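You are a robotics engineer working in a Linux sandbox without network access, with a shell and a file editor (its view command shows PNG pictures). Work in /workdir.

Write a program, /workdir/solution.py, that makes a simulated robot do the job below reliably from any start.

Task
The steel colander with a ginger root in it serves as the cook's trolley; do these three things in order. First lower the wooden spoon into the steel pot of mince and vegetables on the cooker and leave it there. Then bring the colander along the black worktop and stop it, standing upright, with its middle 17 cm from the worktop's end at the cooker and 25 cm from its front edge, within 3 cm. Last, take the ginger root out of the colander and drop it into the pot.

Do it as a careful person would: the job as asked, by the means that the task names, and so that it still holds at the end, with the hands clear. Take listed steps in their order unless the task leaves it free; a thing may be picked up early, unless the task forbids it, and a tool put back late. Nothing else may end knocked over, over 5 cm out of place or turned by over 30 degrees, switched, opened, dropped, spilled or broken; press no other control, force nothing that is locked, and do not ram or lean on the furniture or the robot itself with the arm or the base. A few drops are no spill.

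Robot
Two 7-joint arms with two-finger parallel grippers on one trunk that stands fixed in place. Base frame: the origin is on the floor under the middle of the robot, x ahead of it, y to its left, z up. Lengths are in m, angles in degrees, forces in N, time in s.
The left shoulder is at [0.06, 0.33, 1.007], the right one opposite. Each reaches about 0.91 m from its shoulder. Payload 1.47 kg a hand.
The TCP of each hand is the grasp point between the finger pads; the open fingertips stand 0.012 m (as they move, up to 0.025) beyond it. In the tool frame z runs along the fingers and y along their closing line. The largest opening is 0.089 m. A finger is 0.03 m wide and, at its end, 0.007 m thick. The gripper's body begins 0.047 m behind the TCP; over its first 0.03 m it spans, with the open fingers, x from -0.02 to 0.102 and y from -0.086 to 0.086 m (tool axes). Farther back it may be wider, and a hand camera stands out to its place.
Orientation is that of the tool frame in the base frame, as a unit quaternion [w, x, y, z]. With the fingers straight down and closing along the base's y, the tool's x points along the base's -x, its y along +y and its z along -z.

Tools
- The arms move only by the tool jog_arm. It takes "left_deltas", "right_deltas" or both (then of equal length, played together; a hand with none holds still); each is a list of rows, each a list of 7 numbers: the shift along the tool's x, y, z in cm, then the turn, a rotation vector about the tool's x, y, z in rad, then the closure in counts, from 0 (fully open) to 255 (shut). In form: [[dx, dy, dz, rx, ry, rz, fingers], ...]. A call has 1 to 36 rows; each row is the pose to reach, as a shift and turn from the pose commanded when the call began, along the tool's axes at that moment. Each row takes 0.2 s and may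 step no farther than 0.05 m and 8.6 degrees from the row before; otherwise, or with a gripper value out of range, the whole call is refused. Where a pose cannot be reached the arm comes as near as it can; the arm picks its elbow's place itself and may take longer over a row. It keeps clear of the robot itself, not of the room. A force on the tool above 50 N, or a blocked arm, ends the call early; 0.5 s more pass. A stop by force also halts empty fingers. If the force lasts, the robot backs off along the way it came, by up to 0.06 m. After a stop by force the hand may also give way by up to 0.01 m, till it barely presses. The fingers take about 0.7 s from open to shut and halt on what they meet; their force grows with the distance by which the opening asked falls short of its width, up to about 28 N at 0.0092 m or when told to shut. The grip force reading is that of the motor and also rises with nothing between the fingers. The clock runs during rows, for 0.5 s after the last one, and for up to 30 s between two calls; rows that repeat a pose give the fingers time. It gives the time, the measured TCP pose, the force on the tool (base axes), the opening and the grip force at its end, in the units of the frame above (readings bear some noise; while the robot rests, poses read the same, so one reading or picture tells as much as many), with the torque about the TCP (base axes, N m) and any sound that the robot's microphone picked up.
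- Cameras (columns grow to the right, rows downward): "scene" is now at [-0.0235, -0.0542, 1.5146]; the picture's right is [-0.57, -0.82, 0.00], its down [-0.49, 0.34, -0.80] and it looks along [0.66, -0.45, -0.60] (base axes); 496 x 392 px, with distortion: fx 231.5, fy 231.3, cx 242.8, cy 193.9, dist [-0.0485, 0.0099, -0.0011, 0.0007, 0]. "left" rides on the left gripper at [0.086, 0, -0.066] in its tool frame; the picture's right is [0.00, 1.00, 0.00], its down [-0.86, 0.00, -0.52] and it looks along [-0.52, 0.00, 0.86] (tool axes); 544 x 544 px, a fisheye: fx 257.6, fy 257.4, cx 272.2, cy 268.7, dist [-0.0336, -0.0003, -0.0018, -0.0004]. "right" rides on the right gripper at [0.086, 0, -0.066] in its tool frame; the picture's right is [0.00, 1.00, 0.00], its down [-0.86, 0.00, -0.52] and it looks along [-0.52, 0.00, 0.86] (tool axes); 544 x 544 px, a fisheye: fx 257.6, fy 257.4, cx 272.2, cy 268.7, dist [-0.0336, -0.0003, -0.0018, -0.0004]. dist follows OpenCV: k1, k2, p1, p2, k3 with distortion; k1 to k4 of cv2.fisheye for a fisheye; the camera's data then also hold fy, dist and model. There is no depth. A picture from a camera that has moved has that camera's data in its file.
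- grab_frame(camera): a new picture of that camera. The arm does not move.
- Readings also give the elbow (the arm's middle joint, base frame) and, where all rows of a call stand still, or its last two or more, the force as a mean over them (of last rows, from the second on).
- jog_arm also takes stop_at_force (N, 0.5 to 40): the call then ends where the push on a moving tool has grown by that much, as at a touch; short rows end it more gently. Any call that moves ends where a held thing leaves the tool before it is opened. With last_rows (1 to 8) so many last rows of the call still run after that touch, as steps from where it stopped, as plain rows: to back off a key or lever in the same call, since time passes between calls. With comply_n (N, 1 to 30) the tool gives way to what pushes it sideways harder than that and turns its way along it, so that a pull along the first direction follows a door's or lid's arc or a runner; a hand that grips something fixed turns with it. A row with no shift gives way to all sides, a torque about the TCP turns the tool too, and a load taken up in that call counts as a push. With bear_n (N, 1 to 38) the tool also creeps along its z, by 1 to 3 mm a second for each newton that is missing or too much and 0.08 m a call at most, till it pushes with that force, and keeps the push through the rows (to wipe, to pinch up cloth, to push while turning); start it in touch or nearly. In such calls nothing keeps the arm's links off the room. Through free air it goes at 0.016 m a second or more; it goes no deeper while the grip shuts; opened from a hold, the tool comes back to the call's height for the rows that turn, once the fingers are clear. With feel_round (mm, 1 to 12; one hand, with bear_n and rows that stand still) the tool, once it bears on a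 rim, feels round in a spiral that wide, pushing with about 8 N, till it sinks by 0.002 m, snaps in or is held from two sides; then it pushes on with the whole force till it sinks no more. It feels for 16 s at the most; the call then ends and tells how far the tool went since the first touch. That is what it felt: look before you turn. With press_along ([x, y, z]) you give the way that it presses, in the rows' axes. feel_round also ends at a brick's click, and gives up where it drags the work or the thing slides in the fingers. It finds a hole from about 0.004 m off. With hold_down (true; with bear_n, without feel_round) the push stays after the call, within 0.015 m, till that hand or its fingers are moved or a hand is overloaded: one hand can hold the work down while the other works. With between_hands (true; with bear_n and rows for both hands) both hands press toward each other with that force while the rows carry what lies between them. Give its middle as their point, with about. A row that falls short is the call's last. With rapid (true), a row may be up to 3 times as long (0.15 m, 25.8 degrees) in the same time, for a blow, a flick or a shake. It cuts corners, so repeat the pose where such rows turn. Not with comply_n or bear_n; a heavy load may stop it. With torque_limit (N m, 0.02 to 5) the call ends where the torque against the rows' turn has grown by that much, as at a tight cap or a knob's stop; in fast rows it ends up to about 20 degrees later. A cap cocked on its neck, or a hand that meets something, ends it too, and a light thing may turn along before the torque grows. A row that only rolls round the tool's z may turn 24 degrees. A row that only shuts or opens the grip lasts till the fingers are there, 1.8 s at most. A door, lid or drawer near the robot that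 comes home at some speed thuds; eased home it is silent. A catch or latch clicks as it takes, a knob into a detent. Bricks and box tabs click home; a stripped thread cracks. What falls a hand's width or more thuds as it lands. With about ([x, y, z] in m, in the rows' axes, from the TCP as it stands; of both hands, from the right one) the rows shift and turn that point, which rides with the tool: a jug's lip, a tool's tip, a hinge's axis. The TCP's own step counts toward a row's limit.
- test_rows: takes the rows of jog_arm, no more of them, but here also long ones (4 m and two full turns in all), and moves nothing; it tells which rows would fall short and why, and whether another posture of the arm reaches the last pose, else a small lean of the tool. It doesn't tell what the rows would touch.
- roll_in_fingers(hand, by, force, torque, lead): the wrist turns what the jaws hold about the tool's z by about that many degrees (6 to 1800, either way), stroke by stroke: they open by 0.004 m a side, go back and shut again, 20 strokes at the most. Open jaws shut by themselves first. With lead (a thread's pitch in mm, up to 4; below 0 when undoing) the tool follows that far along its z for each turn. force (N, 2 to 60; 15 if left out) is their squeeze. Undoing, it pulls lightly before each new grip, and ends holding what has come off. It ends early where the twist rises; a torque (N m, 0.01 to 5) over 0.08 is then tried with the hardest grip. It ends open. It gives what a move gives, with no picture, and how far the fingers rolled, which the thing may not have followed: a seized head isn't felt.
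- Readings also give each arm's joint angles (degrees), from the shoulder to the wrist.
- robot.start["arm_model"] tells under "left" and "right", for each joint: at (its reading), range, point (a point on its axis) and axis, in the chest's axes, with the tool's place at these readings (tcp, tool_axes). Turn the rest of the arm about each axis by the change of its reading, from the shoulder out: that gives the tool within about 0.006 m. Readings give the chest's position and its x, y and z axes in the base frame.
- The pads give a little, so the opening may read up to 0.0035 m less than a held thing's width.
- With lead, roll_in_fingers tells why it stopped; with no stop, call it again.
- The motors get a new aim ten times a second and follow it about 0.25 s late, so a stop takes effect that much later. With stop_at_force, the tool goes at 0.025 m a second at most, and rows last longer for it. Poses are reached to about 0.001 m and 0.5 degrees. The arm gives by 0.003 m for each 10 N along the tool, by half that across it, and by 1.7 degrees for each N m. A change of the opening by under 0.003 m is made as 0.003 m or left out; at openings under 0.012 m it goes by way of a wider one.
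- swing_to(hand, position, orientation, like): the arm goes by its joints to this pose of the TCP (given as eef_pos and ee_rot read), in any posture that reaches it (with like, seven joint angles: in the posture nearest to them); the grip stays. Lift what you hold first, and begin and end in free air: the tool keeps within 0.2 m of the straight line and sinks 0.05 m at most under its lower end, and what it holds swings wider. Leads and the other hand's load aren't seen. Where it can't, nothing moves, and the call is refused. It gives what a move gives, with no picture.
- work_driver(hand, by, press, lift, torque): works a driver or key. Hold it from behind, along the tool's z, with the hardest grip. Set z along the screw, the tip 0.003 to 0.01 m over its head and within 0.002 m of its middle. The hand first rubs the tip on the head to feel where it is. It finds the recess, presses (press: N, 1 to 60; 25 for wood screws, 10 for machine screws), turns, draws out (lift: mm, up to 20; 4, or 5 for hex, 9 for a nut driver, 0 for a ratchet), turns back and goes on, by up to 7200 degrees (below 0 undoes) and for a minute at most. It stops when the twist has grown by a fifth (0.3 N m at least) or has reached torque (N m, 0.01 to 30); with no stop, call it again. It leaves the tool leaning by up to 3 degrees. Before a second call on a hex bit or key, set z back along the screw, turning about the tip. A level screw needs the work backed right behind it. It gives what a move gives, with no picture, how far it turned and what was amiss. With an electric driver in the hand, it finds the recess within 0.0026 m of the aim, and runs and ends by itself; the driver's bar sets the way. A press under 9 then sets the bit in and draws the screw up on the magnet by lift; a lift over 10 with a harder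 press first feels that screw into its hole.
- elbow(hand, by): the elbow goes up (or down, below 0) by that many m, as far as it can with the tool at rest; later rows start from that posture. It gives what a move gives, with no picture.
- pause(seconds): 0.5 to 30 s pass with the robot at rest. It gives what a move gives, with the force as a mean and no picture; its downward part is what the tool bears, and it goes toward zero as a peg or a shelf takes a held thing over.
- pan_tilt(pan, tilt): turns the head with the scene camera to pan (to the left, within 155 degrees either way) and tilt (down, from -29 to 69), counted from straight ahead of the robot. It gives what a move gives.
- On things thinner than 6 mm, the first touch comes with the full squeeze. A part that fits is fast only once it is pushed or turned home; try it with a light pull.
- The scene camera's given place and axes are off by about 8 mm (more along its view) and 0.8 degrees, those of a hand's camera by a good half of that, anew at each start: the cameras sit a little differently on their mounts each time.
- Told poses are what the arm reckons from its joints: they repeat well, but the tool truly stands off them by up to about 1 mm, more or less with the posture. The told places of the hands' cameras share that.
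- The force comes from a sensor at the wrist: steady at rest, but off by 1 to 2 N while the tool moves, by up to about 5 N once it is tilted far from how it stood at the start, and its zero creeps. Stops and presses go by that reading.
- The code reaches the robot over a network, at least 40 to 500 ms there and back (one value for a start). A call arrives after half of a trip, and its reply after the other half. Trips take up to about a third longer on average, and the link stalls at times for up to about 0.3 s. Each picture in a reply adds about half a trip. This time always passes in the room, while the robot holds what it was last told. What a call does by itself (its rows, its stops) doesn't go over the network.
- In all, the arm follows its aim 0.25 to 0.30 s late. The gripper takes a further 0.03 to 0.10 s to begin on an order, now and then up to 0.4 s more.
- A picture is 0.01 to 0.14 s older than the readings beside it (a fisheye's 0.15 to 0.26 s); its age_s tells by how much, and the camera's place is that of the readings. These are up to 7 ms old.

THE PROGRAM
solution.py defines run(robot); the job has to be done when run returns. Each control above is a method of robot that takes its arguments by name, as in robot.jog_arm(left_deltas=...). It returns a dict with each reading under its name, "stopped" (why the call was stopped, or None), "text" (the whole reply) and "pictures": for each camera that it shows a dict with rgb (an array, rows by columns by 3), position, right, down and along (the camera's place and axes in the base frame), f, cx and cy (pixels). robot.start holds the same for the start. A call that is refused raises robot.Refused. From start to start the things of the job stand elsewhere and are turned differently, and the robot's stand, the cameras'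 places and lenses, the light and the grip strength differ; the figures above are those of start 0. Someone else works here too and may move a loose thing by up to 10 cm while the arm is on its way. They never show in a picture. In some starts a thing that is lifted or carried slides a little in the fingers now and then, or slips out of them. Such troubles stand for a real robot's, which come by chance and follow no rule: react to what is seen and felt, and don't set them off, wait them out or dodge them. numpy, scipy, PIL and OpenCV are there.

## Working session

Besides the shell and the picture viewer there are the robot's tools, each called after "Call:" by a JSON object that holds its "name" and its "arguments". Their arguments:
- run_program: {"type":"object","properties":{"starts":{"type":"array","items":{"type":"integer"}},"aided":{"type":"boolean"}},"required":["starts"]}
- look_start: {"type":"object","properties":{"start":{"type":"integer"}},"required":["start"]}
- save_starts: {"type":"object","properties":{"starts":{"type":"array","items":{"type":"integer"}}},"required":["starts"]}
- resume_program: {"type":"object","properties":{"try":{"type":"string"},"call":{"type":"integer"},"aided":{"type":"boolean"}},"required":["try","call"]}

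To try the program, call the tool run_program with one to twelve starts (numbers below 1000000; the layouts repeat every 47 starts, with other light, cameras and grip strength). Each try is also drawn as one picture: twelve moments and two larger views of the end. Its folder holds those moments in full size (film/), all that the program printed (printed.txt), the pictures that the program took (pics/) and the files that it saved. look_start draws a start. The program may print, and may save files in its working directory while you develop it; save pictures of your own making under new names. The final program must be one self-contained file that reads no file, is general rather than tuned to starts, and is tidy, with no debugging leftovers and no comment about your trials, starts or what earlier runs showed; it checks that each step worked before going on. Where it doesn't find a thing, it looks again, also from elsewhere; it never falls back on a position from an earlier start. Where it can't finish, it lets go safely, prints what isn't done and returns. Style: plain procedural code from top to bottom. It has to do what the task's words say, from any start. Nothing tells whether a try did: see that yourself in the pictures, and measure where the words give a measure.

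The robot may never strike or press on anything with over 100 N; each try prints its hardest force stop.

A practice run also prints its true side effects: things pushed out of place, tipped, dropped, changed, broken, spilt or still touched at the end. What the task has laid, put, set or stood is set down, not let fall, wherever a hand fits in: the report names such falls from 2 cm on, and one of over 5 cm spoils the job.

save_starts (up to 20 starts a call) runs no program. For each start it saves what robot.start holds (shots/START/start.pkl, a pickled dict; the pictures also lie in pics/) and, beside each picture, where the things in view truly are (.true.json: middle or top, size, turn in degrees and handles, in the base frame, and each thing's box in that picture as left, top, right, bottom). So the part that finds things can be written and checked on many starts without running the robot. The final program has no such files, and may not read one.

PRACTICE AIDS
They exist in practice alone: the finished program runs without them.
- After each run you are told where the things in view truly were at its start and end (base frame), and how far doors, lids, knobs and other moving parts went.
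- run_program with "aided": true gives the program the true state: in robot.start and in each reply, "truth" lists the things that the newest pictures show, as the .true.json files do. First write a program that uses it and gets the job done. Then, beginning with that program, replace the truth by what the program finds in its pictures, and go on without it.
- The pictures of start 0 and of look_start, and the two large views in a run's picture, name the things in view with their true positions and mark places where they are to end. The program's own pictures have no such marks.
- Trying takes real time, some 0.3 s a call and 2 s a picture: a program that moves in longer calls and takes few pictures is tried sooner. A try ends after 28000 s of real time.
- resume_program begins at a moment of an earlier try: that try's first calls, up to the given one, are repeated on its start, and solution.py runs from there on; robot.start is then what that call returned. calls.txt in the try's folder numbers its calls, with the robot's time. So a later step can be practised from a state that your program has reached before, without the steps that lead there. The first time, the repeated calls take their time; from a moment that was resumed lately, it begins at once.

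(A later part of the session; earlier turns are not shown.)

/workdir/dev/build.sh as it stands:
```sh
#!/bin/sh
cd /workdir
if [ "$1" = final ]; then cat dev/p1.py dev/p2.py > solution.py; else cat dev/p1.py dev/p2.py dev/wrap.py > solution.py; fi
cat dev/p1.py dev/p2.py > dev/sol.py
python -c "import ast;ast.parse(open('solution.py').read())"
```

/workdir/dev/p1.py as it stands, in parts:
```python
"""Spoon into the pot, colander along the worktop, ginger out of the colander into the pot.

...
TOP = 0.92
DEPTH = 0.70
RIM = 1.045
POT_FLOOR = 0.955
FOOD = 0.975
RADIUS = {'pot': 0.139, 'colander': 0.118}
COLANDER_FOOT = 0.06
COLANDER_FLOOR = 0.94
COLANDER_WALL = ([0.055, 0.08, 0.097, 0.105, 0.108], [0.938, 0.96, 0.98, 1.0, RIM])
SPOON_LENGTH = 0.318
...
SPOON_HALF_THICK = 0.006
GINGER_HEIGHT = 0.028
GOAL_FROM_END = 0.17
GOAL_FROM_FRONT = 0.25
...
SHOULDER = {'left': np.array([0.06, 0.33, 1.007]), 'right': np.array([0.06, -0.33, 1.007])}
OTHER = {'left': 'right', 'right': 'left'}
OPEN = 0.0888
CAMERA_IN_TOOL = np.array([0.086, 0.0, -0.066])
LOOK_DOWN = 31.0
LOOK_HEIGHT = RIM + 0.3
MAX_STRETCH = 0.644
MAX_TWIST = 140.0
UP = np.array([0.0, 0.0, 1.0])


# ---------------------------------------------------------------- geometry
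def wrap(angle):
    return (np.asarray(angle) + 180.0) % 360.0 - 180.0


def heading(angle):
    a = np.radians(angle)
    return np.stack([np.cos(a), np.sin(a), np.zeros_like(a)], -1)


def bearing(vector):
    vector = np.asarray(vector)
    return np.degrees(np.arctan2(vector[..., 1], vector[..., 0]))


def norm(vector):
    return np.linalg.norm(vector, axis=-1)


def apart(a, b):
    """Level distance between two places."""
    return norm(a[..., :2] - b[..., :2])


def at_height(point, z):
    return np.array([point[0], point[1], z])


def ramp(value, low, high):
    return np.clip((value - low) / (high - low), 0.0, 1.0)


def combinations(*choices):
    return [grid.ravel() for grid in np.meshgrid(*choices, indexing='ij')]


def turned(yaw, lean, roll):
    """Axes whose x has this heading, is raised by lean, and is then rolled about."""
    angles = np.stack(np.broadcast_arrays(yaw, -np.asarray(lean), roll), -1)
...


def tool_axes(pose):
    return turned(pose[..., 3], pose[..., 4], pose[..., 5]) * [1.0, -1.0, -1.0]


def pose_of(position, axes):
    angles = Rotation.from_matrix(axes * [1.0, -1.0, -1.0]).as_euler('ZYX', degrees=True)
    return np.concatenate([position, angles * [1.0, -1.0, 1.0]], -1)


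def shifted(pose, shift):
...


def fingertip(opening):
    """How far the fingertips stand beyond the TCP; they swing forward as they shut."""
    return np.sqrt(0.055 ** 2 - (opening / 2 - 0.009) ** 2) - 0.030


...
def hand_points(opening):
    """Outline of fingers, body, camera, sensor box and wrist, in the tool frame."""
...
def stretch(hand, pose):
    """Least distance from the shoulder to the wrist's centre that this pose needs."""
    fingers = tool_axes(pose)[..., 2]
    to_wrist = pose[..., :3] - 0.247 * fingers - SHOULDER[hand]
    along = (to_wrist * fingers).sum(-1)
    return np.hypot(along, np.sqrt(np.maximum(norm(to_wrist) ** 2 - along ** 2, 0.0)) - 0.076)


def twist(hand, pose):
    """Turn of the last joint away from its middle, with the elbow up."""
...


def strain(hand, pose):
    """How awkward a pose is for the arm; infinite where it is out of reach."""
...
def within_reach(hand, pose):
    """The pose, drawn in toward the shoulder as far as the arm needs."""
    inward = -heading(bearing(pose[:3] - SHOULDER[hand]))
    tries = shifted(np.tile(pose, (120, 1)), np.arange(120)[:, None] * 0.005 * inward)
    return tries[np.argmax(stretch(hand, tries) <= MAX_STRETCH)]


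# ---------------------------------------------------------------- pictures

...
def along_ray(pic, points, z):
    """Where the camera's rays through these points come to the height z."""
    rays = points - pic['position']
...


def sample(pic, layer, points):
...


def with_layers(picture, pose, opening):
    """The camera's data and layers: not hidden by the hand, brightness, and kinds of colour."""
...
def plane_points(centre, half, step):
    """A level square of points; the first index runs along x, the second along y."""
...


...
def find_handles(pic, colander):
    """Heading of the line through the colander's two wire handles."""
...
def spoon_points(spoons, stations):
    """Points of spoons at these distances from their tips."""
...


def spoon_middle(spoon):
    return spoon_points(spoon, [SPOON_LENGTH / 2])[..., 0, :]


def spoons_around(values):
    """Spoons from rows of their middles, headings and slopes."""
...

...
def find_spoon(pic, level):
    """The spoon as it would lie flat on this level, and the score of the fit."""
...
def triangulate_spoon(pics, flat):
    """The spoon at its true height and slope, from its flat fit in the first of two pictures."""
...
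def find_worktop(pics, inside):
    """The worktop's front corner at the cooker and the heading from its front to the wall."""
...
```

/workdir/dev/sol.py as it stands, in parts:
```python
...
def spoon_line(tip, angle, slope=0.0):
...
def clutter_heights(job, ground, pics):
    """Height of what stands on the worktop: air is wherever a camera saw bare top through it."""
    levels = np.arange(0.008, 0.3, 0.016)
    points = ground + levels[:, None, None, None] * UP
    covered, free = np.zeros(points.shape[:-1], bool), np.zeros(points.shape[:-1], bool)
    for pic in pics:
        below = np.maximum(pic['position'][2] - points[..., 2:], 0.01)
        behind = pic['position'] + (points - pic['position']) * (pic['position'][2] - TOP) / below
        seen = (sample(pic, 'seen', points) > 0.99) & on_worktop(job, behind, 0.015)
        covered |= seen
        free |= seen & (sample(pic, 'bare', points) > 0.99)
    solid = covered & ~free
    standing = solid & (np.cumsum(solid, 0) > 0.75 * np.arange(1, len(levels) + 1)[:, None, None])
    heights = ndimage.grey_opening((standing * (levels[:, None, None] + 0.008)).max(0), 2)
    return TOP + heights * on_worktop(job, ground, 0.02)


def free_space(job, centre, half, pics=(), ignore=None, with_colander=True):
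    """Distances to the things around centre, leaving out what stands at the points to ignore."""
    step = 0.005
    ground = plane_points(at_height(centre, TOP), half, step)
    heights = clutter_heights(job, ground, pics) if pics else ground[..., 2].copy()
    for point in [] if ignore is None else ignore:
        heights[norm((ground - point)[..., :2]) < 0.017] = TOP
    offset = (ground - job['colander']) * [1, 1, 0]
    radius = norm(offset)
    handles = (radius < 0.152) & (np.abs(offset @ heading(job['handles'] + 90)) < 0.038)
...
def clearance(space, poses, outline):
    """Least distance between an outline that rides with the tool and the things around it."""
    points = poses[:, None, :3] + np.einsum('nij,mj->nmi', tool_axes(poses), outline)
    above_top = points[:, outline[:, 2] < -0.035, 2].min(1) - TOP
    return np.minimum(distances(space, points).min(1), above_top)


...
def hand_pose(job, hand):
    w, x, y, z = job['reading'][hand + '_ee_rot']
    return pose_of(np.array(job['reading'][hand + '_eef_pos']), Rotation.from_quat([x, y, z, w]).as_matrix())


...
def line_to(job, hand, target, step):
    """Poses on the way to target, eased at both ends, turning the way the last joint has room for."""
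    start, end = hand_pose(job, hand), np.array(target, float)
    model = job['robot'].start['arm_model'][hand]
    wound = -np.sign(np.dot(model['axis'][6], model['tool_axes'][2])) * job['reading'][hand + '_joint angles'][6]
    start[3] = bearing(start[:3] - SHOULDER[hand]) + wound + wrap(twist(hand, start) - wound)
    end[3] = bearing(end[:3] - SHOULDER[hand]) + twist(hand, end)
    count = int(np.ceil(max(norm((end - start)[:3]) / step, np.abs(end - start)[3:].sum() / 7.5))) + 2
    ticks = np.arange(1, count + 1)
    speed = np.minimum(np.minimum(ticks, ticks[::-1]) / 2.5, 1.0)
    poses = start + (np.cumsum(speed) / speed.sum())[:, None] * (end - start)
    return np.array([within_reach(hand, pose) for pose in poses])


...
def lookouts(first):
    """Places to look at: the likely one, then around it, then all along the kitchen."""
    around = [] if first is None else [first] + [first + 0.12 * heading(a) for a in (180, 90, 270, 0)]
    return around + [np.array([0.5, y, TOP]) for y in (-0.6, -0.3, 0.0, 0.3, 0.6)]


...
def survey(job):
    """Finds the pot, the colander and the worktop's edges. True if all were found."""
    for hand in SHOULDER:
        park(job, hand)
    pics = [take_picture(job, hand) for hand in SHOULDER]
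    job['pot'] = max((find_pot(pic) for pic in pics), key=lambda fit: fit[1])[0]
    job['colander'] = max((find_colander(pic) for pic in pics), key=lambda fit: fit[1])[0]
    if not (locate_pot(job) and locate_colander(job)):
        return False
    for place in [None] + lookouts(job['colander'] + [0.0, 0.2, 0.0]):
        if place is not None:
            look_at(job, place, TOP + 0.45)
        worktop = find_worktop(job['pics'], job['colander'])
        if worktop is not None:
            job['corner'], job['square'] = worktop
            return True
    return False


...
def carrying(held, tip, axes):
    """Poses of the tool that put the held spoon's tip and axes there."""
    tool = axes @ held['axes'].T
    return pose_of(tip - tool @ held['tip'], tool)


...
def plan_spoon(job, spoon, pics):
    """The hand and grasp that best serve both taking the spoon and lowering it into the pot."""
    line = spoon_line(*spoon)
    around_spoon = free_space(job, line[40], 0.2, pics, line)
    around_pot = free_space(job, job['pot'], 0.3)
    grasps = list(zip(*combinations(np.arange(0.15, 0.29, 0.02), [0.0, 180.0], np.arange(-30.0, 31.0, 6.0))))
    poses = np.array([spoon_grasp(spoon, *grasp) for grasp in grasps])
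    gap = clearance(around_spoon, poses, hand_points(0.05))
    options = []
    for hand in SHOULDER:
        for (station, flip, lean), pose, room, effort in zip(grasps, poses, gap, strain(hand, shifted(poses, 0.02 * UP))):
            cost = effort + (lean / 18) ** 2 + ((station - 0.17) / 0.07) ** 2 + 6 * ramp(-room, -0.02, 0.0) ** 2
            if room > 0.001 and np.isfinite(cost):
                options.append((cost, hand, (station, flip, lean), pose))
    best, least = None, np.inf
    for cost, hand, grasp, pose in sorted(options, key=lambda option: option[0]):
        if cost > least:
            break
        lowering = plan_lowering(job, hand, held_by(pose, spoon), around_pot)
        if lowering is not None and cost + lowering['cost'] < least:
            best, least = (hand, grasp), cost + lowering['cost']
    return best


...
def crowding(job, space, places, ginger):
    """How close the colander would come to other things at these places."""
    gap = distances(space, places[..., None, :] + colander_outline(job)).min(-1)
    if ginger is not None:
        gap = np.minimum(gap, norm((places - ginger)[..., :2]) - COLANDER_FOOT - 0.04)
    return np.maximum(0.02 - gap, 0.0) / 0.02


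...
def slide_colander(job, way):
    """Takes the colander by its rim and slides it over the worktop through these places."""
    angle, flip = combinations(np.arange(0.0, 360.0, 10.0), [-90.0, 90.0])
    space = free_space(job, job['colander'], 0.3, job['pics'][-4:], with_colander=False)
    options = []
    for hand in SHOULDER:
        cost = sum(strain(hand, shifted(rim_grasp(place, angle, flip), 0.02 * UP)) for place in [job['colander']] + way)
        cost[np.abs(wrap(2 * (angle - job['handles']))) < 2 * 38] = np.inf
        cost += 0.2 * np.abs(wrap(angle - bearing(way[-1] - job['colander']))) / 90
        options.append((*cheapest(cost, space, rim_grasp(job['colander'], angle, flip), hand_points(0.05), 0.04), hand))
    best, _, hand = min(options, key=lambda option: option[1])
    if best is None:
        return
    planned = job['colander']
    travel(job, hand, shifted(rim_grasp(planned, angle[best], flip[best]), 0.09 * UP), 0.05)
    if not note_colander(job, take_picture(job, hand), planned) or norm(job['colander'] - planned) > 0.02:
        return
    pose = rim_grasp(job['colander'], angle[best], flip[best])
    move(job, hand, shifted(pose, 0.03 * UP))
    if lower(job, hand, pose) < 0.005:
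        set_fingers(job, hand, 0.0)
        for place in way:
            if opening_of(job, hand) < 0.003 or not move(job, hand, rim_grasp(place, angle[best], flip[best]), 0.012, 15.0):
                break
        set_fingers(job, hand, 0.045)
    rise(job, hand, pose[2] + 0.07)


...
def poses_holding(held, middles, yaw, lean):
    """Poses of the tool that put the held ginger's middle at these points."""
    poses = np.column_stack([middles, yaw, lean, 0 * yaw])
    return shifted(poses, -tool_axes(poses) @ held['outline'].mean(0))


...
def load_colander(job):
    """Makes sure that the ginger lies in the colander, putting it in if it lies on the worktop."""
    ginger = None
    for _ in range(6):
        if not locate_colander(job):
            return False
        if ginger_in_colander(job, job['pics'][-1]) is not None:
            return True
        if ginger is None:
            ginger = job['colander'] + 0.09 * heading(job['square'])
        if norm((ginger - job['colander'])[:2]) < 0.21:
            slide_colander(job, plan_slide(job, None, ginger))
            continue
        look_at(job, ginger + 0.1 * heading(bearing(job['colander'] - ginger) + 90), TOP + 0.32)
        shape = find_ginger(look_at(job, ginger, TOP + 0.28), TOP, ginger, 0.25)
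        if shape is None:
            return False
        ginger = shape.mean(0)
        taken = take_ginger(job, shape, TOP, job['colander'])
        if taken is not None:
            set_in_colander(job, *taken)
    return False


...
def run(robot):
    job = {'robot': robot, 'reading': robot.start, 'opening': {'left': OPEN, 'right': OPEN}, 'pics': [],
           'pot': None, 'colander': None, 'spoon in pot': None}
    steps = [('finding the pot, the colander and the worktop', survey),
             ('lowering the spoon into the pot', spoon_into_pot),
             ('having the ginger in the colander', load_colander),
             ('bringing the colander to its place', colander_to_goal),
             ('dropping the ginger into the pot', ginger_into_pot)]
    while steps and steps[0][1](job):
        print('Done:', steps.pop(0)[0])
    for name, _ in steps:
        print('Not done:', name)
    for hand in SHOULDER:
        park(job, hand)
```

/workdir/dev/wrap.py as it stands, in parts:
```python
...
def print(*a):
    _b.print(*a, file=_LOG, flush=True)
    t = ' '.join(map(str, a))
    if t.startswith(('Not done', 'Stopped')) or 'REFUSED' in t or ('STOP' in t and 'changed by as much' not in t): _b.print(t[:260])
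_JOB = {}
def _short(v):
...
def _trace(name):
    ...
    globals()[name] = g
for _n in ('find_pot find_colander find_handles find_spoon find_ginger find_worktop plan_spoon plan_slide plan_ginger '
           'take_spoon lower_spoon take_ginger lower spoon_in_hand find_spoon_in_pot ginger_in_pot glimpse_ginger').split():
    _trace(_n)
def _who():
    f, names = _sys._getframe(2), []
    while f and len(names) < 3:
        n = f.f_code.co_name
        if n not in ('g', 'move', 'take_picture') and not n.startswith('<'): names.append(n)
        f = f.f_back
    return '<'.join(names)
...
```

```bash
cd /workdir/dev; grep -n "^FOOD\|^POT_" p1_v1.py; cat > p2.py <<'EOF'


# ---------------------------------------------------------------- free space

def worktop_point(job, from_front, from_end):
    return job['corner'] + from_front * heading(job['square']) + from_end * heading(job['square'] - 90)


def on_worktop(job, points, margin):
    offset = points - job['corner']
    back, side = offset @ heading(job['square']), offset @ heading(job['square'] - 90)
    return (back > margin) & (back < DEPTH - margin) & (side > margin)


def clutter_heights(job, ground):
    """Height of what stands on the worktop: air is wherever a camera saw bare top through it."""
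    levels = np.arange(0.008, 0.3, 0.016)
    points = ground + levels[:, None, None, None] * UP
    covered, free = np.zeros(points.shape[:-1], bool), np.zeros(points.shape[:-1], bool)
    for pic in job['pics'][-6:]:
        seen = (sample(pic, 'seen', points) > 0.99) & on_worktop(job, along_ray(pic, points, TOP), 0.015)
        covered |= seen
        free |= seen & (sample(pic, 'bare', points) > 0.99)
    solid = covered & ~free
    standing = solid & (np.cumsum(solid, 0) > 0.75 * np.arange(1, len(levels) + 1)[:, None, None])
    heights = ndimage.grey_opening((standing * (levels[:, None, None] + 0.008)).max(0), 2)
    return TOP + heights * on_worktop(job, ground, 0.02)


def free_space(job, centre, half, clutter=True, colander=True, ignore=()):
    """Distances to the things around centre, leaving out what stands at the points to ignore."""
    step = 0.005
    ground = plane_points(at_height(centre, TOP), half, step)
    heights = clutter_heights(job, ground) if clutter else ground[..., 2].copy()
    for point in ignore:
        heights[apart(ground, point) < 0.017] = TOP
    radius = apart(ground, job['colander'])
    handles = (radius < 0.152) & (np.abs((ground - job['colander']) @ heading(job['handles'] + 90)) < 0.038)
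    heights[(radius < RADIUS['colander'] + 0.015) | ndimage.binary_dilation(handles, iterations=3)] = TOP
    if colander:
        heights[handles] = RIM
        bowl = radius < RADIUS['colander'] + 0.002
        heights[bowl] = np.interp(radius[bowl], *COLANDER_WALL, left=TOP)
    beyond_rim = apart(ground, job['pot']) - RADIUS['pot']
    heights[beyond_rim < 0.035] = RIM - 0.018
    heights[beyond_rim < 0.0] = RIM
    heights[beyond_rim < -0.012] = FOOD
    if job['spoon from pot'] is not None:
        for point in spoon_line(shifted(job['spoon from pot'], job['pot'])):
            under = apart(ground, point) < (0.022 if point[2] < FOOD + 0.02 else 0.01)
            heights[under] = np.maximum(heights[under], point[2] + SPOON_HALF_THICK)
    heights[(ground - job['corner']) @ heading(job['square']) > DEPTH + 0.01] = 2.0
    solid = (heights[..., None] >= TOP + np.arange(70) * step) & (heights[..., None] > TOP + 0.004)
    solid[0, 0, 0] = True
    distance = ndimage.distance_transform_edt(~solid, step) - ndimage.distance_transform_edt(solid, step)
    return {'origin': ground[0, 0], 'step': step, 'distance': distance - step / 2}


def distances(space, points):
    index = (points - space['origin']) / space['step']
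    values = ndimage.map_coordinates(space['distance'], index.reshape(-1, 3).T, order=1, cval=0.1)
    return values.reshape(points.shape[:-1])


def clearance(space, poses, outline):
    """Least distance between an outline that rides with the tool and the things around it."""
    points = poses[:, None, :3] + np.einsum('nij,mj->nmi', tool_axes(poses), outline)
    above_top = points[:, outline[:, 2] < -0.035, 2].min(1) - TOP
    return np.minimum(distances(space, points).min(1), above_top)


def cheapest(cost, space, poses, outline, wanted):
    """Index and cost of the best pose once a gap under the wanted one is counted; None if none fits."""
    best, least = None, np.inf
    order = np.argsort(cost)
    for start in range(0, len(order), 200):
        batch = order[start:start + 200]
        if not cost[batch[0]] < least:
            break
        gap = clearance(space, poses[batch], outline)
        total = np.where(gap > 0.001, cost[batch] + 6 * ramp(-gap, -wanted, 0.0) ** 2, np.inf)
        if total.min() < least:
            best, least = batch[total.argmin()], total.min()
    return best, least


# ---------------------------------------------------------------- moving

def hand_pose(job, hand):
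    w, x, y, z = job['reading'][hand + '_ee_rot']
    return pose_of(np.array(job['reading'][hand + '_eef_pos']), Rotation.from_quat([x, y, z, w]).as_matrix())


def opening_of(job, hand):
    return job['reading'][hand + '_width']


def holds(job, hand):
    return job['opening'][hand] == 0 and opening_of(job, hand) > 0.004


def jog(job, hand, rows, **options):
    """Plays rows of shifts and turns with the fingers as last set. True if nothing stopped them."""
    closure = int(round(255 * (1 - job['opening'][hand] / OPEN)))
    options[hand + '_deltas'] = [[*map(float, row), closure] for row in rows]
    try:
        job['reading'] = job['robot'].jog_arm(**options)
    except job['robot'].Refused as refusal:
        print('A move was refused:', refusal)
        return False
    return not job['reading']['stopped']


def set_fingers(job, hand, opening):
    job['opening'][hand] = opening
    jog(job, hand, np.zeros((2, 6)))


def line_to(job, hand, target, step):
    """Poses on the way to target, eased at both ends, turning the way the last joint has room for."""
    start, end = hand_pose(job, hand), np.array(target, float)
    model = job['robot'].start['arm_model'][hand]
    wound = -np.sign(np.dot(model['axis'][6], model['tool_axes'][2])) * job['reading'][hand + '_joint angles'][6]
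    start[3] = bearing(start[:3] - SHOULDER[hand]) + wound + wrap(twist(hand, start) - wound)
    end[3] = bearing(end[:3] - SHOULDER[hand]) + twist(hand, end)
    path = np.array([start] + [within_reach(hand, pose) for pose in np.linspace(start, end, 16)[1:]])
    gaps = np.abs(np.diff(path, axis=0)) + 1e-9
    way = np.r_[0.0, np.cumsum(np.maximum(norm(gaps[:, :3]) / step, gaps[:, 3:].sum(1) / 7.5))]
    ticks = np.arange(1, np.ceil(way[-1]) + 3)
    speed = np.minimum(np.minimum(ticks, ticks[::-1]) / 2.5, 1.0)
    return np.column_stack([np.interp(np.cumsum(speed) / speed.sum() * way[-1], way, values) for values in path.T])


def is_at(job, hand, pose, distance=0.008, angle=4.0):
    now = hand_pose(job, hand)
    turn = Rotation.from_matrix(tool_axes(now).T @ tool_axes(pose)).magnitude()
    return norm((now - pose)[:3]) < distance and np.degrees(turn) < angle


def move(job, hand, target, step=0.03, **options):
    """Goes straight to target, or as near to it as the arm reaches. True if it got there."""
    poses = line_to(job, hand, target, step)
    for part in np.array_split(poses, int(np.ceil(len(poses) / 22))):
        now = hand_pose(job, hand)
        shifts = 100 * (part[:, :3] - now[:3]) @ tool_axes(now)
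        turns = Rotation.from_matrix(tool_axes(now).T @ tool_axes(part)).as_rotvec()
        if not jog(job, hand, np.hstack([shifts, turns]), **options):
            return False
    return is_at(job, hand, poses[-1])


def lower(job, hand, target, touch=3.0):
    """Feels down to target; returns how far above it a touch of this force stopped the hand."""
    move(job, hand, target, 0.01, stop_at_force=touch)
    return hand_pose(job, hand)[2] - target[2]


def rise(job, hand, z):
    now = hand_pose(job, hand)
    return now[2] > z - 0.005 or move(job, hand, lifted(now, z))


def raise_elbow(job, hand):
    """Brings an elbow that has drifted to one side up again, away from the things on the worktop."""
    pose = hand_pose(job, hand)
    to_wrist = pose[:3] - WRIST * tool_axes(pose)[:, 2] - SHOULDER[hand]
    if abs((job['reading'][hand + '_elbow'] - SHOULDER[hand]) @ heading(bearing(to_wrist) + 90)) > 0.08:
        try:
            job['reading'] = job['robot'].elbow(hand=hand, by=0.4)
        except job['robot'].Refused as refusal:
            print('The elbow was not raised:', refusal)


def fly(job, hand, target, opening):
    """Goes up, over everything and down to target; an empty hand takes this opening on the way."""
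    rise(job, hand, TRAVEL_HEIGHT)
    raise_elbow(job, hand)
    if not holds(job, hand):
        job['opening'][hand] = opening
    if target[2] < TRAVEL_HEIGHT:
        move(job, hand, lifted(target, TRAVEL_HEIGHT), 0.045)
    return move(job, hand, target, 0.045)


def park(job, hand):
    rest = np.array([0.35, 1.12 * SHOULDER[hand][1], 1.3, 0.0, LOOK_DOWN, 0.0])
    if not is_at(job, hand, rest, 0.03, 10.0):
        fly(job, hand, rest, OPEN)


def travel(job, hand, target, opening=OPEN):
    park(job, OTHER[hand])
    return fly(job, hand, target, opening)


def let_go(job, hand, opening):
    set_fingers(job, hand, opening)
    rise(job, hand, CARRY_HEIGHT)


def put_back(job, hand, pose):
    """Sets down what the hand still holds where it was taken."""
    if holds(job, hand):
        travel(job, hand, lifted(pose, CARRY_HEIGHT))
        lower(job, hand, shifted(pose, -0.005 * UP))
    let_go(job, hand, min(opening_of(job, hand) + 0.03, OPEN))


# ---------------------------------------------------------------- looking

def take_picture(job, hand):
    picture = job['robot'].grab_frame(camera=hand)['pictures'][hand]
    return with_layers(picture, hand_pose(job, hand), opening_of(job, hand))


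def note_vessel(job, pic, vessel, near=None, tolerance=0.0):
    """Notes where the picture shows the pot or colander. False if it does not, or within tolerance of near."""
    middle, score = find_vessel(pic, vessel, near)
    if score < (0.36 if near is None else 0.45) or near is not None and apart(middle, near) < tolerance:
        return False
    job[vessel] = middle
    if vessel == 'colander' and pic['position'][2] > RIM + 0.2:
        job['handles'] = find_handles(pic, middle)
    return True


def has_moved(job, pic, vessel):
    return job[vessel] is not None and note_vessel(job, pic, vessel, job[vessel], 0.025)


def nearer_hand(point):
    return min(SHOULDER, key=lambda hand: apart(point, SHOULDER[hand]))


def look_pose(hand, point):
    """The pose that has the camera straight above point, or as near to that as the arm gets."""
    yaw = bearing(point - SHOULDER[hand])
    camera = SHOULDER[hand] + max(apart(point, SHOULDER[hand]) - 0.04, 0.34) * heading(yaw)
    pose = np.array([*at_height(camera, LOOK_HEIGHT), yaw, LOOK_DOWN, 0.0])
    return within_reach(hand, shifted(pose, -tool_axes(pose) @ CAMERA_IN_TOOL))


def look_at(job, point, hand=None):
    hand = hand or nearer_hand(point)
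    if not is_at(job, hand, look_pose(hand, point), 0.02):
        travel(job, hand, look_pose(hand, point))
    pic = take_picture(job, hand)
    job['pics'] = job['pics'][-7:] + [pic]
    for vessel in RADIUS:
        has_moved(job, pic, vessel)
    return pic


def lookouts(first):
    """Places to look at: the likely one, then around it, then all along the kitchen."""
    around = [] if first is None else [first] + [first + 0.15 * heading(angle) for angle in (90, 270, 180, 0)]
    return around + [np.array([0.5, y, TOP]) for y in (-0.9, -0.6, -0.3, 0.0, 0.3, 0.6)]


def locate_vessel(job, vessel, hand=None):
    """Finds the pot or colander in a picture from nearly straight above it."""
    for place in lookouts(job[vessel]):
        if note_vessel(job, look_at(job, place, hand), vessel):
            if apart(job[vessel], place) < 0.1 or note_vessel(job, look_at(job, job[vessel], hand), vessel):
                return True
    return False


def is_in_place(job, hand, vessel):
    """Whether the pot or colander under the hand still stands where it was last seen."""
    known, pose = job[vessel], hand_pose(job, hand)
    if not note_vessel(job, take_picture(job, hand), vessel, known):
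        if not locate_vessel(job, vessel, hand):
            return False
        travel(job, hand, pose, job['opening'][hand])
    return apart(job[vessel], known) < 0.015


def survey(job):
    """Finds the pot, the colander and the worktop's edges."""
    for hand in SHOULDER:
        park(job, hand)
    job['pics'] = [take_picture(job, hand) for hand in SHOULDER]
    for vessel in RADIUS:
        job[vessel] = max((find_vessel(pic, vessel) for pic in job['pics']), key=lambda fit: fit[1])[0]
    if not (locate_vessel(job, 'pot') and locate_vessel(job, 'colander')):
        return False
    for place in lookouts((job['pot'] + job['colander']) / 2):
        worktop = find_worktop(job['pics'], job['colander'])
        if worktop is not None:
            job['corner'], job['square'] = worktop
            return True
        look_at(job, place)
    return False


# ---------------------------------------------------------------- the spoon

def spot_spoon(pic):
    return max((find_spoon(pic, level) for level in (TOP, RIM - 0.03)), key=lambda fit: fit[1])


def locate_spoon(job, likely):
    """The spoon, from two pictures taken above it; None if it is nowhere to be seen."""
    for place in lookouts(likely):
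        hand = nearer_hand(place)
        first = look_at(job, place, hand)
        flat, score = spot_spoon(first)
        if score > 0.2 and apart(spoon_middle(flat), place) > 0.12:
            hand = nearer_hand(spoon_middle(flat))
            first = look_at(job, spoon_middle(flat), hand)
            flat, score = spot_spoon(first)
        if score < 0.2:
            continue
        across, here = heading(flat[3] + 90), hand_pose(job, hand)
        sides = [first['position'] + shift * across for shift in (-0.12, 0.12)]
        side = max(sides, key=lambda point: abs((look_pose(hand, point) - here)[:3] @ across))
        pics = [first, look_at(job, side, hand)]
        spoon, score = triangulate_spoon(pics, flat)
        middle = spoon_middle(spoon)
        if middle[2] < TOP + 0.02 and abs(spoon[4]) < 4 and on_worktop(job, middle, 0.0):
            lying = spoons_around(np.r_[at_height(middle, TOP + SPOON_HALF_THICK), spoon[3], 0.0])
            spoon, score = refine_spoon(pics, lying, 3)
        if score > 0.27:
            return spoon
    return None


def is_in_pot(job, spoon):
    low_end = min(spoon_points(spoon, [0.0, SPOON_LENGTH]), key=lambda point: point[2])
    return apart(low_end, job['pot']) < RADIUS['pot'] and low_end[2] < RIM - 0.045 and abs(spoon[4]) > 10


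def spoon_grasp(spoon, station, flip, lean):
    """Pose that pinches the spoon this far from its tip, with the pads' corners just off what it lies on."""
    point, tilt = spoon_points(spoon, [station])[0], np.radians(lean)
    pose = np.array([0.0, 0.0, 0.0, spoon[3] + flip, lean, 0.0])
    corner = tool_axes(pose) @ [-0.016 * np.clip(lean / 20, -1, 1), 0.0, fingertip(0.014)]
    lowest = fingertip(0.014) * np.cos(tilt) + 0.016 * abs(np.sin(tilt))
    return shifted(pose, at_height(point - corner, point[2] - SPOON_HALF_THICK + lowest + 0.0015))


def spoon_held(pose, spoon):
    """The pose in which the spoon was taken, and its tip and axes in the tool frame."""
    axes = tool_axes(pose)
    return {'pose': pose, 'tip': (spoon[:3] - pose[:3]) @ axes, 'axes': axes.T @ turned(spoon[3], spoon[4], 0.0)}


def poses_carrying(held, tips, axes):
    """Poses of the tool that put the held spoon's tip and axes there."""
    tool = axes @ held['axes'].T
    return pose_of(tips - tool @ held['tip'], tool)


def plan_lowering(job, hand, held, space):
    """Poses with the spoon level over the pot, and with its bowl in the food and its handle on the rim."""
    angle, roll, aside = combinations(np.arange(0.0, 360.0, 10.0), np.arange(-30.0, 31.0, 10.0), [-0.025, 0.0, 0.025])
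    inward, outward = np.sqrt(0.075 ** 2 - aside ** 2), np.sqrt(0.131 ** 2 - aside ** 2)
    tips = at_height(job['pot'], POT_FLOOR) - inward[:, None] * heading(angle) + aside[:, None] * heading(angle + 90)
    slope = np.degrees(np.arctan2(RIM + SPOON_HALF_THICK - POT_FLOOR, inward + outward))
    rest = poses_carrying(held, tips, turned(angle, slope, roll))
    over = poses_carrying(held, tips + (RIM + 0.05 - POT_FLOOR) * UP, turned(angle, 0.0, roll))
    cost = strain(hand, shifted(rest, 0.04 * UP)) + 0.3 * strain(hand, over) + (roll / 15) ** 2 + (aside / 0.035) ** 2
    cost += 0.3 * (wrap(rest[:, 3] - held['pose'][3]) / 120) ** 2
    handle_end = held['tip'] + SPOON_LENGTH * held['axes'][:, 0]
    cost[distances(space, rest[:, :3] + tool_axes(rest) @ handle_end) < 0.015] = np.inf
    best, least = cheapest(cost, space, rest, hand_points(0.032), 0.018)
    return None if best is None else {'cost': least, 'over': over[best], 'rest': rest[best]}


def plan_spoon(job, spoon):
    """The hand and grasp that best serve both taking the spoon and lowering it into the pot."""
    around_spoon = free_space(job, spoon_line(spoon)[40], 0.2, ignore=spoon_line(spoon))
    around_pot = free_space(job, job['pot'], 0.3, clutter=False)
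    station, flip, lean = combinations(np.arange(0.13, 0.3, 0.02), [0.0, 180.0], np.arange(-30.0, 31.0, 6.0))
    grasps = np.column_stack([station, flip, lean])
    poses = np.array([spoon_grasp(spoon, *grasp) for grasp in grasps])
    gap = clearance(around_spoon, poses, hand_points(0.05))
    cost = (lean / 18) ** 2 + ((station - 0.165) / 0.06) ** 2 + 6 * ramp(-gap, -0.02, 0.0) ** 2
    options = sorted((total, hand, index) for hand in SHOULDER
                     for index, total in enumerate(cost + strain(hand, shifted(poses, 0.02 * UP))) if gap[index] > 0.001)
    best, least = None, np.inf
    for total, hand, index in options:
        if not total < least:
            break
        lowering = plan_lowering(job, hand, spoon_held(poses[index], spoon), around_pot)
        if lowering is not None and total + lowering['cost'] < least:
            best, least = (hand, grasps[index]), total + lowering['cost']
    return best


def spoon_still_there(job, hand, spoon):
    """The spoon as a closer picture shows it; None if it has gone from its place."""
    closer, score = refine_spoon([take_picture(job, hand)], spoon, 3)
    return closer if score > 0.3 and apart(spoon_middle(closer), spoon_middle(spoon)) < 0.024 else None


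def take_spoon(job, hand, spoon, grasp):
    """Pinches the spoon's handle. Returns how the spoon sits in the hand, or None."""
    pose = spoon_grasp(spoon, *grasp)
    travel(job, hand, lifted(pose, HOVER_HEIGHT), 0.05)
    if has_moved(job, take_picture(job, hand), 'colander') or lower(job, hand, shifted(pose, 0.08 * UP), 4.0) > 0.01:
        return None
    spoon = spoon_still_there(job, hand, spoon)
    if spoon is None or lower(job, hand, shifted(spoon_grasp(spoon, *grasp), -0.006 * UP)) > 0.014:
        return None
    move(job, hand, shifted(hand_pose(job, hand), 0.002 * UP))
    if spoon_still_there(job, hand, spoon) is None:
        return None
    set_fingers(job, hand, 0.0)
    if not 0.007 < opening_of(job, hand) < 0.03:
        let_go(job, hand, 0.05)
        return None
    return spoon_held(hand_pose(job, hand), spoon)


def lift_spoon(job, hand, spoon):
    """Lifts the held spoon over the rims, first drawing it out from under the colander's."""
    nearest = min(spoon_line(spoon), key=lambda point: apart(point, job['colander']))
    overlap = 0.17 - apart(nearest, job['colander'])
    if overlap > 0 and nearest[2] < RIM - 0.03:
        away = overlap * heading(bearing(nearest - job['colander'])) + 0.01 * UP
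        move(job, hand, shifted(hand_pose(job, hand), away), 0.01, stop_at_force=4.0)
    rise(job, hand, CARRY_HEIGHT)
    raise_elbow(job, hand)


def lower_spoon(job, hand, held):
    """Carries the held spoon to the pot and sets it down in it, or else puts it back."""
    for attempt in range(3):
        lowering = plan_lowering(job, hand, held, free_space(job, job['pot'], 0.3, clutter=False))
        if lowering is None or not holds(job, hand):
            break
        over, rest = lowering['over'], lowering['rest']
        if attempt == 0:
            move(job, hand, np.r_[at_height(worktop_point(job, 0.36, 0.08), CARRY_HEIGHT), over[3:]])
        if not (holds(job, hand) and move(job, hand, over) and is_in_place(job, hand, 'pot')):
            continue
        if move(job, hand, shifted(rest, 0.035 * UP), 0.015, stop_at_force=8.0):
            if lower(job, hand, shifted(rest, -0.015 * UP), 2.5) < 0.045:
                set_fingers(job, hand, 0.032)
                move(job, hand, shifted(rest, 0.05 * UP), 0.015)
                move(job, hand, shifted(over, 0.04 * UP))
                return
        move(job, hand, over)
        break
    put_back(job, hand, held['pose'])


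def spoon_into_pot(job):
    if job['spoon from pot'] is None:
        flat, score = max((find_spoon(pic, TOP) for pic in job['pics']), key=lambda fit: fit[1])
        likely = spoon_middle(flat) if score > 0.25 else worktop_point(job, 0.3, 0.1)
    else:
        likely, job['spoon from pot'] = job['pot'], None
    for _ in range(TRIES):
        spoon = locate_spoon(job, likely)
        if spoon is None:
            return False
        if is_in_pot(job, spoon):
            job['spoon from pot'] = shifted(spoon, -job['pot'])
            return True
        likely = spoon_middle(spoon)
        plan = plan_spoon(job, spoon)
        if plan is None:
            look_at(job, likely + 0.15 * heading(spoon[3]))
            continue
        hand, grasp = plan
        held = take_spoon(job, hand, spoon, grasp)
        if held is not None:
            lift_spoon(job, hand, spoon)
            lower_spoon(job, hand, held)
            likely = hand_pose(job, hand)[:3]
    return False


# ---------------------------------------------------------------- the colander

def crowding(job, space, places, ginger):
    """How close the colander would come to other things at these places."""
    rings = [(COLANDER_FOOT, 0.004), (0.08, 0.04), (0.1, 0.065), (RADIUS['colander'], 0.12)]
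    handles = [0.148 * heading(job['handles'] + angle) + 0.12 * UP for angle in (-12, 12, 168, 192)]
    outline = np.vstack([radius * heading(np.arange(0.0, 360.0, 15.0)) + z * UP for radius, z in rings] + handles)
    gap = distances(space, places[..., None, :] + outline).min(-1)
    if ginger is not None:
        gap = np.minimum(gap, apart(places, ginger) - COLANDER_FOOT - 0.04)
    return np.maximum(0.02 - gap, 0.0) / 0.02


def slide_costs(job, space, start, ends, ginger):
    way = start[..., None, :] + np.linspace(0.05, 1, 12)[:, None] * (ends - start)[..., None, :]
    return norm(ends - start) * (1 + 10 * crowding(job, space, way, ginger).mean(-1))


def plan_slide(job, goal=None, ginger=None):
    """Places to slide the colander through: to goal, or else to where it leaves the ginger free."""
    start = at_height(job['colander'], TOP)
    space = free_space(job, start, 0.42, colander=False)
    places = plane_points(start, 0.28, 0.02).reshape(-1, 3)
    places = places[on_worktop(job, places, COLANDER_FOOT + 0.04)]
    cost = slide_costs(job, space, start, places, ginger)
    if goal is not None:
        cost += slide_costs(job, space, places, goal, ginger)
        direct = slide_costs(job, space, start, goal, ginger) < cost.min() + 0.03
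        return [goal] if direct else [places[cost.argmin()], goal]
    cost += crowding(job, space, places, None) + 100 * np.maximum(0.25 - apart(places, ginger), 0.0)
    cost += 2 * np.maximum(apart(places, SHOULDER[nearer_hand(start)]) - 0.5, 0.0)
    return [places[cost.argmin()]]


def rim_grasp(middle, angle, flip):
    position = at_height(middle, RIM + fingertip(0.012) - 0.017) + (RADIUS['colander'] - 0.005) * heading(angle)
    return np.concatenate([position, np.stack([angle + flip, 0 * angle, 0 * angle], -1)], -1)


def slide_colander(job, way):
    """Takes the colander by its rim and slides it over the worktop through these places."""
    angle, flip = combinations(np.arange(0.0, 360.0, 10.0), [-90.0, 90.0])
    space = free_space(job, job['colander'], 0.3, colander=False)
    options = []
    for hand in SHOULDER:
        cost = sum(strain(hand, shifted(rim_grasp(place, angle, flip), 0.02 * UP)) for place in [job['colander']] + way)
        cost[np.abs(wrap(2 * (angle - job['handles']))) < 2 * 38] = np.inf
        cost += 0.2 * np.abs(wrap(angle - bearing(way[-1] - job['colander']))) / 90
        options.append((*cheapest(cost, space, rim_grasp(job['colander'], angle, flip), hand_points(0.05), 0.04), hand))
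    best, _, hand = min(options, key=lambda option: option[1])
    if best is None:
        return
    grasp = angle[best], flip[best]
    travel(job, hand, shifted(rim_grasp(job['colander'], *grasp), 0.09 * UP), 0.05)
    if not is_in_place(job, hand, 'colander'):
        return
    pose = rim_grasp(job['colander'], *grasp)
    if lower(job, hand, shifted(pose, 0.03 * UP)) > 0.005 or has_moved(job, take_picture(job, hand), 'colander'):
        return
    if lower(job, hand, pose) > 0.005:
        return
    set_fingers(job, hand, 0.0)
    for place in way:
        if not 0.003 < opening_of(job, hand) < 0.025:
            break
        arrived = move(job, hand, rim_grasp(place, *grasp), 0.012, stop_at_force=12.0)
        job['colander'] = at_height(hand_pose(job, hand)[:3] - rim_grasp(np.zeros(3), *grasp)[:3], RIM)
        if not arrived:
            break
    let_go(job, hand, 0.045)


def off_goal(job):
    return apart(job['colander'], worktop_point(job, GOAL_FROM_FRONT, GOAL_FROM_END))


def colander_to_goal(job, tolerance=0.012):
    for _ in range(TRIES):
        if not locate_vessel(job, 'colander'):
            return False
        if off_goal(job) < tolerance:
            return True
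        slide_colander(job, plan_slide(job, goal=worktop_point(job, GOAL_FROM_FRONT, GOAL_FROM_END)))
    return False


# ---------------------------------------------------------------- the ginger

def ginger_place(job, shape):
    middle = shape.mean(0)
    if apart(middle, job['pot']) < RADIUS['pot']:
        return 'in the pot'
    gap = apart(middle, job['colander'])
    return 'in the colander' if gap < 0.07 else 'beside the colander' if gap < 0.205 else 'free'


def spot_ginger(job, pic):
    """The ginger in the colander, in the pot, in the open, or partly hidden by the colander; or None."""
    for level, near, radius, share in ((COLANDER_FLOOR, job['colander'], 0.07, 1.0), (FOOD, job['pot'], 0.125, 0.6),
                                       (TOP, pic['position'], 0.35, 1.0), (TOP, job['colander'], 0.2, 0.4)):
        shape = find_ginger(pic, level, near, radius, share)
        if shape is not None:
            return shape
    return None


def locate_ginger(job):
    """Looks in the colander, where the ginger was last, around the colander, then everywhere."""
    if not locate_vessel(job, 'colander'):
        return None
    last = [] if job['ginger'] is None else [job['ginger']]
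    around = [job['colander'] + 0.3 * heading(job['square'] + angle) for angle in (35, 115, -50, 190)]
    for place in [job['colander']] + last + around + lookouts(job['pot']):
        shape = spot_ginger(job, job['pics'][-1] if place is job['colander'] else look_at(job, place))
        if shape is not None and apart(shape.mean(0), place) > 0.08 and ginger_place(job, shape) != 'beside the colander':
            shape = spot_ginger(job, look_at(job, shape.mean(0)))
        if shape is not None:
            job['ginger'] = shape.mean(0)
            return shape
    return None


def ginger_grasps(shape):
    """Poses that pinch the ginger where its outline faces both pads, with the widths there and costs."""
    yaw, lean = combinations(np.arange(0.0, 360.0, 5.0), np.arange(-12.0, 31.0, 6.0))
    closing, along = heading(yaw + 90), heading(yaw)
    reach = shape @ closing.T
    sides = []
    for depth in (reach.max(0) - reach, reach - reach.min(0)):
        touching = (depth < 0.0015).astype(float)
        sides.append(touching.T @ shape / touching.sum(0)[:, None])
    width, middle = np.ptp(reach, axis=0), (sides[0] + sides[1]) / 2
    skew = np.abs(((sides[0] - sides[1]) * along).sum(1))
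    off_centre = np.abs(((middle - shape.mean(0)) * along).sum(1))
    tilt = np.radians(lean)
    above = 0.003 + fingertip(np.minimum(width, OPEN)) * np.cos(tilt) + 0.016 * np.abs(np.sin(tilt)) - GINGER_HEIGHT / 2
    position = middle + above[:, None] * (UP - np.tan(tilt)[:, None] * along)
    cost = (skew / 0.012) ** 2 + (off_centre / 0.012) ** 2 + 3 * ramp(width, 0.064, 0.078) ** 2 + (lean / 25) ** 2
    poses = np.column_stack([position, yaw, lean, 0 * yaw])
    return poses, width, np.where((width < 0.078) & (skew < 0.024), cost, np.inf)


def plan_ginger(job, shape, destination):
    """The hand, pose and width with which to take the ginger clear of everything else, or None."""
    outside = ginger_place(job, shape) == 'free'
    if outside:
        look_at(job, shape.mean(0) + 0.12 * heading(bearing(job['colander'] - shape.mean(0)) + 90))
    space = free_space(job, shape.mean(0), 0.22, clutter=outside, ignore=shape[::25])
    poses, width, cost = ginger_grasps(shape)
    options = []
    for hand in SHOULDER:
        total = cost + strain(hand, shifted(poses, 0.03 * UP)) + 20 * max(apart(destination, SHOULDER[hand]) - 0.7, 0)
        options.append((*cheapest(total, space, poses, hand_points(OPEN), 0.025), hand))
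    best, _, hand = min(options, key=lambda option: option[1])
    return None if best is None else (hand, poses[best], width[best])


def take_ginger(job, hand, shape, pose, width):
    """Takes the ginger and lifts it over the rims. Returns the pose and its outline in the hand, or None."""
    level = shape[0, 2] - GINGER_HEIGHT / 2
    travel(job, hand, lifted(pose, HOVER_HEIGHT))
    for height in (HOVER_HEIGHT, RIM + 0.04):
        if hand_pose(job, hand)[2] > height + 0.01 and lower(job, hand, lifted(pose, height), 4.0) > 0.01:
            return None
        pic = take_picture(job, hand)
        closer = find_ginger(pic, level, shape.mean(0), 0.02)
        if has_moved(job, pic, 'colander') or closer is None:
            return None
    shift = closer.mean(0) - shape.mean(0)
    pose, shape = shifted(pose, shift), shape + shift
    move(job, hand, lifted(pose, RIM + 0.03))
    if lower(job, hand, pose) > (0.008 if on_worktop(job, pose[:3], 0.0) else 0.025):
        return None
    set_fingers(job, hand, 0.0)
    held = {'pose': hand_pose(job, hand), 'outline': (shape[::25] - pose[:3]) @ tool_axes(pose)}
    if opening_of(job, hand) > 0.5 * width:
        rise(job, hand, CARRY_HEIGHT)
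        raise_elbow(job, hand)
        if holds(job, hand):
            return held
    let_go(job, hand, OPEN)
    return None


def poses_holding(held, middles, yaw, lean):
    """Poses of the tool that put the held ginger's middle at these points."""
    poses = np.column_stack([middles, yaw, lean, 0 * yaw])
    return shifted(poses, -tool_axes(poses) @ held['outline'].mean(0))


def pose_in_colander(job, hand, held):
    """The pose that has the held ginger lying in the middle of the colander, or None."""
    yaw, lean = combinations(np.arange(0.0, 360.0, 10.0), np.arange(-6.0, 31.0, 3.0))
    middles = np.tile(at_height(job['colander'], COLANDER_FLOOR + GINGER_HEIGHT / 2), (len(yaw), 1))
    poses = poses_holding(held, middles, yaw, lean)
    cost = strain(hand, shifted(poses, 0.12 * UP)) + ((lean - held['pose'][4]) / 10) ** 2
    cost += 0.3 * (wrap(yaw - held['pose'][3]) / 90) ** 2
    best, _ = cheapest(cost, free_space(job, job['colander'], 0.22, clutter=False), poses, hand_points(OPEN), 0.018)
    return None if best is None else poses[best]


def pose_in_pot(job, hand, held):
    """The pose that has the held ginger a little above the food and beside the spoon, or None."""
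    x, y, z, yaw, lean = combinations(*[np.arange(-0.075, 0.076, 0.015)] * 2, np.arange(0.035, 0.12, 0.02),
                                      np.arange(-60.0, 61.0, 20.0), np.arange(0.0, 46.0, 9.0))
    middles = at_height(job['pot'], FOOD) + np.column_stack([x, y, z])
    poses = poses_holding(held, middles, yaw + bearing(job['pot'] - SHOULDER[hand]), lean)
    beside_spoon = apart(middles[:, None], spoon_line(shifted(job['spoon from pot'], job['pot']))[::4]).min(1)
    cost = strain(hand, shifted(poses, (RIM + 0.06 - poses[:, 2:3]) * UP)) + (z / 0.06) ** 2 + (lean / 40) ** 2
    cost += 6 * ramp(-beside_spoon, -0.065, -0.02) ** 2
    cost[np.hypot(x, y) > 0.077] = np.inf
    outline = np.vstack([hand_points(OPEN), held['outline']])
    best, _ = cheapest(cost, free_space(job, job['pot'], 0.3, clutter=False), poses, outline, 0.02)
    return None if best is None else poses[best]


def move_ginger(job, shape, vessel):
    """Takes the ginger and sets it in the colander or drops it in the pot, or else puts it back."""
    plan = plan_ginger(job, shape, job[vessel])
    if plan is None:
        return
    hand, pose, width = plan
    held = take_ginger(job, hand, shape, pose, width)
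    if held is None:
        return
    for _ in range(3):
        pose = pose_in_pot(job, hand, held) if vessel == 'pot' else pose_in_colander(job, hand, held)
        if pose is None or not holds(job, hand):
            break
        if not (move(job, hand, lifted(pose, CARRY_HEIGHT)) and is_in_place(job, hand, vessel)):
            continue
        target = pose if vessel == 'pot' else shifted(pose, -0.015 * UP)
        if lower(job, hand, target, 2.5) < 0.035 and holds(job, hand):
            let_go(job, hand, OPEN)
            job['ginger'] = job[vessel]
            return
        rise(job, hand, CARRY_HEIGHT)
    put_back(job, hand, held['pose'])
    job['ginger'] = hand_pose(job, hand)[:3]


def load_colander(job):
    """Makes sure that the ginger lies in the colander, putting it in if it lies outside."""
    for _ in range(TRIES):
        shape = locate_ginger(job)
        if shape is None:
            return False
        place = ginger_place(job, shape)
        if place == 'in the colander':
            return True
        print('The ginger is not in the colander yet.')
        if place == 'beside the colander':
            slide_colander(job, plan_slide(job, ginger=job['ginger']))
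        else:
            move_ginger(job, shape, 'colander')
    return False


def ginger_into_pot(job):
    for _ in range(TRIES):
        shape = locate_ginger(job)
        if shape is None:
            return False
        place = ginger_place(job, shape)
        if place == 'in the pot':
            return True
        if place != 'beside the colander' and off_goal(job) < 0.02:
            move_ginger(job, shape, 'pot')
        elif not (load_colander(job) and colander_to_goal(job)):
            return False
    return False


# ---------------------------------------------------------------- the job

def all_still_holds(job):
    return spoon_into_pot(job) and colander_to_goal(job, 0.018)


def run(robot):
    job = {'robot': robot, 'reading': robot.start, 'opening': {'left': OPEN, 'right': OPEN}, 'pics': [],
           'pot': None, 'colander': None, 'ginger': None, 'spoon from pot': None}
    steps = [('finding the pot, the colander and the worktop', survey),
             ('lowering the spoon into the pot', spoon_into_pot),
             ('having the ginger in the colander', load_colander),
             ('bringing the colander to its place', colander_to_goal),
             ('dropping the ginger into the pot', ginger_into_pot),
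             ('seeing the spoon and the colander still in their places', all_still_holds)]
    while steps and steps[0][1](job):
        print('Done:', steps.pop(0)[0])
    for name, _ in steps:
        print('Not done:', name)
    for hand in SHOULDER:
        park(job, hand)
EOF
python - <<'EOF'
s=open('p1.py').read()
s=s.replace('''LOOK_HEIGHT = RIM + 0.3
''','''LOOK_HEIGHT = RIM + 0.3
TRAVEL_HEIGHT = RIM + 0.19
HOVER_HEIGHT = RIM + 0.13
CARRY_HEIGHT = RIM + 0.09
''')
s=s.replace("OPEN = 0.0888\n","OPEN = 0.0888\nWRIST = 0.247\n").replace("0.247 * fingers","WRIST * fingers")
s=s.replace("UP = np.array([0.0, 0.0, 1.0])\n","UP = np.array([0.0, 0.0, 1.0])\nTRIES = 8\n")
s=s.replace('''def fingertip(opening):''','''def lifted(pose, z):
    return shifted(pose, (z - pose[2]) * UP)


def fingertip(opening):''')
s=s.replace("tries = shifted(np.tile(pose, (120, 1)), np.arange(120)[:, None] * 0.005 * inward)","tries = shifted(np.tile(pose, (300, 1)), np.arange(300)[:, None] * 0.002 * inward)")
s=s.replace('''def spoon_middle(spoon):''','''def spoon_line(spoon):
    return spoon_points(spoon, np.linspace(0.0, SPOON_LENGTH, 65))


def spoon_middle(spoon):''')
open('p1.py','w').write(s)
w=open('wrap.py').read()
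a=w.index("for _n in (");b=w.index("    _trace(_n)")
w=w[:a]+"for _n in ('find_handles spot_spoon triangulate_spoon locate_spoon spoon_still_there spot_ginger find_worktop plan_spoon plan_slide plan_ginger '\n           'lower is_in_place pose_in_pot pose_in_colander off_goal').split():\n"+w[b:]
w=w.replace("('g', 'move', 'take_picture')","('g', 'move', 'jog', 'take_picture', 'fly')")
w=w.replace("def _who():",'''_fv, _rs, _fg = find_vessel, refine_spoon, find_ginger
def find_vessel(pic, vessel, near=None):
    r = _fv(pic, vessel, near)
    if r[0] is not None: print('  > find_vessel', vessel, 'any' if near is None else 'near %.0fmm' % (1000 * apart(r[0], near)), _short(r))
    return r
def refine_spoon(*a):
    r = _rs(*a)
    if _sys._getframe(1).f_code.co_name == 'spoon_still_there': print('  > refine', _short(r), 'shift %.0f' % (1000 * apart(spoon_middle(r[0]), spoon_middle(a[1]))))
    return r
def find_ginger(*a):
    r = _fg(*a)
    if _sys._getframe(1).f_code.co_name == 'take_ginger': print('  > find_ginger', _short(r))
    return r
def _who():''')
w=w.replace("t.startswith(('Not done', 'Stopped'))","t.startswith(('Not done', 'A move', 'The elbow'))")
open('wrap.py','w').write(w)
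EOF
sh build.sh; python -m pyflakes sol.py 2>/dev/null; wc -l sol.py
```

```text
16:FOOD = 0.955
17:POT_RADIUS = 0.139
1208 sol.py
```

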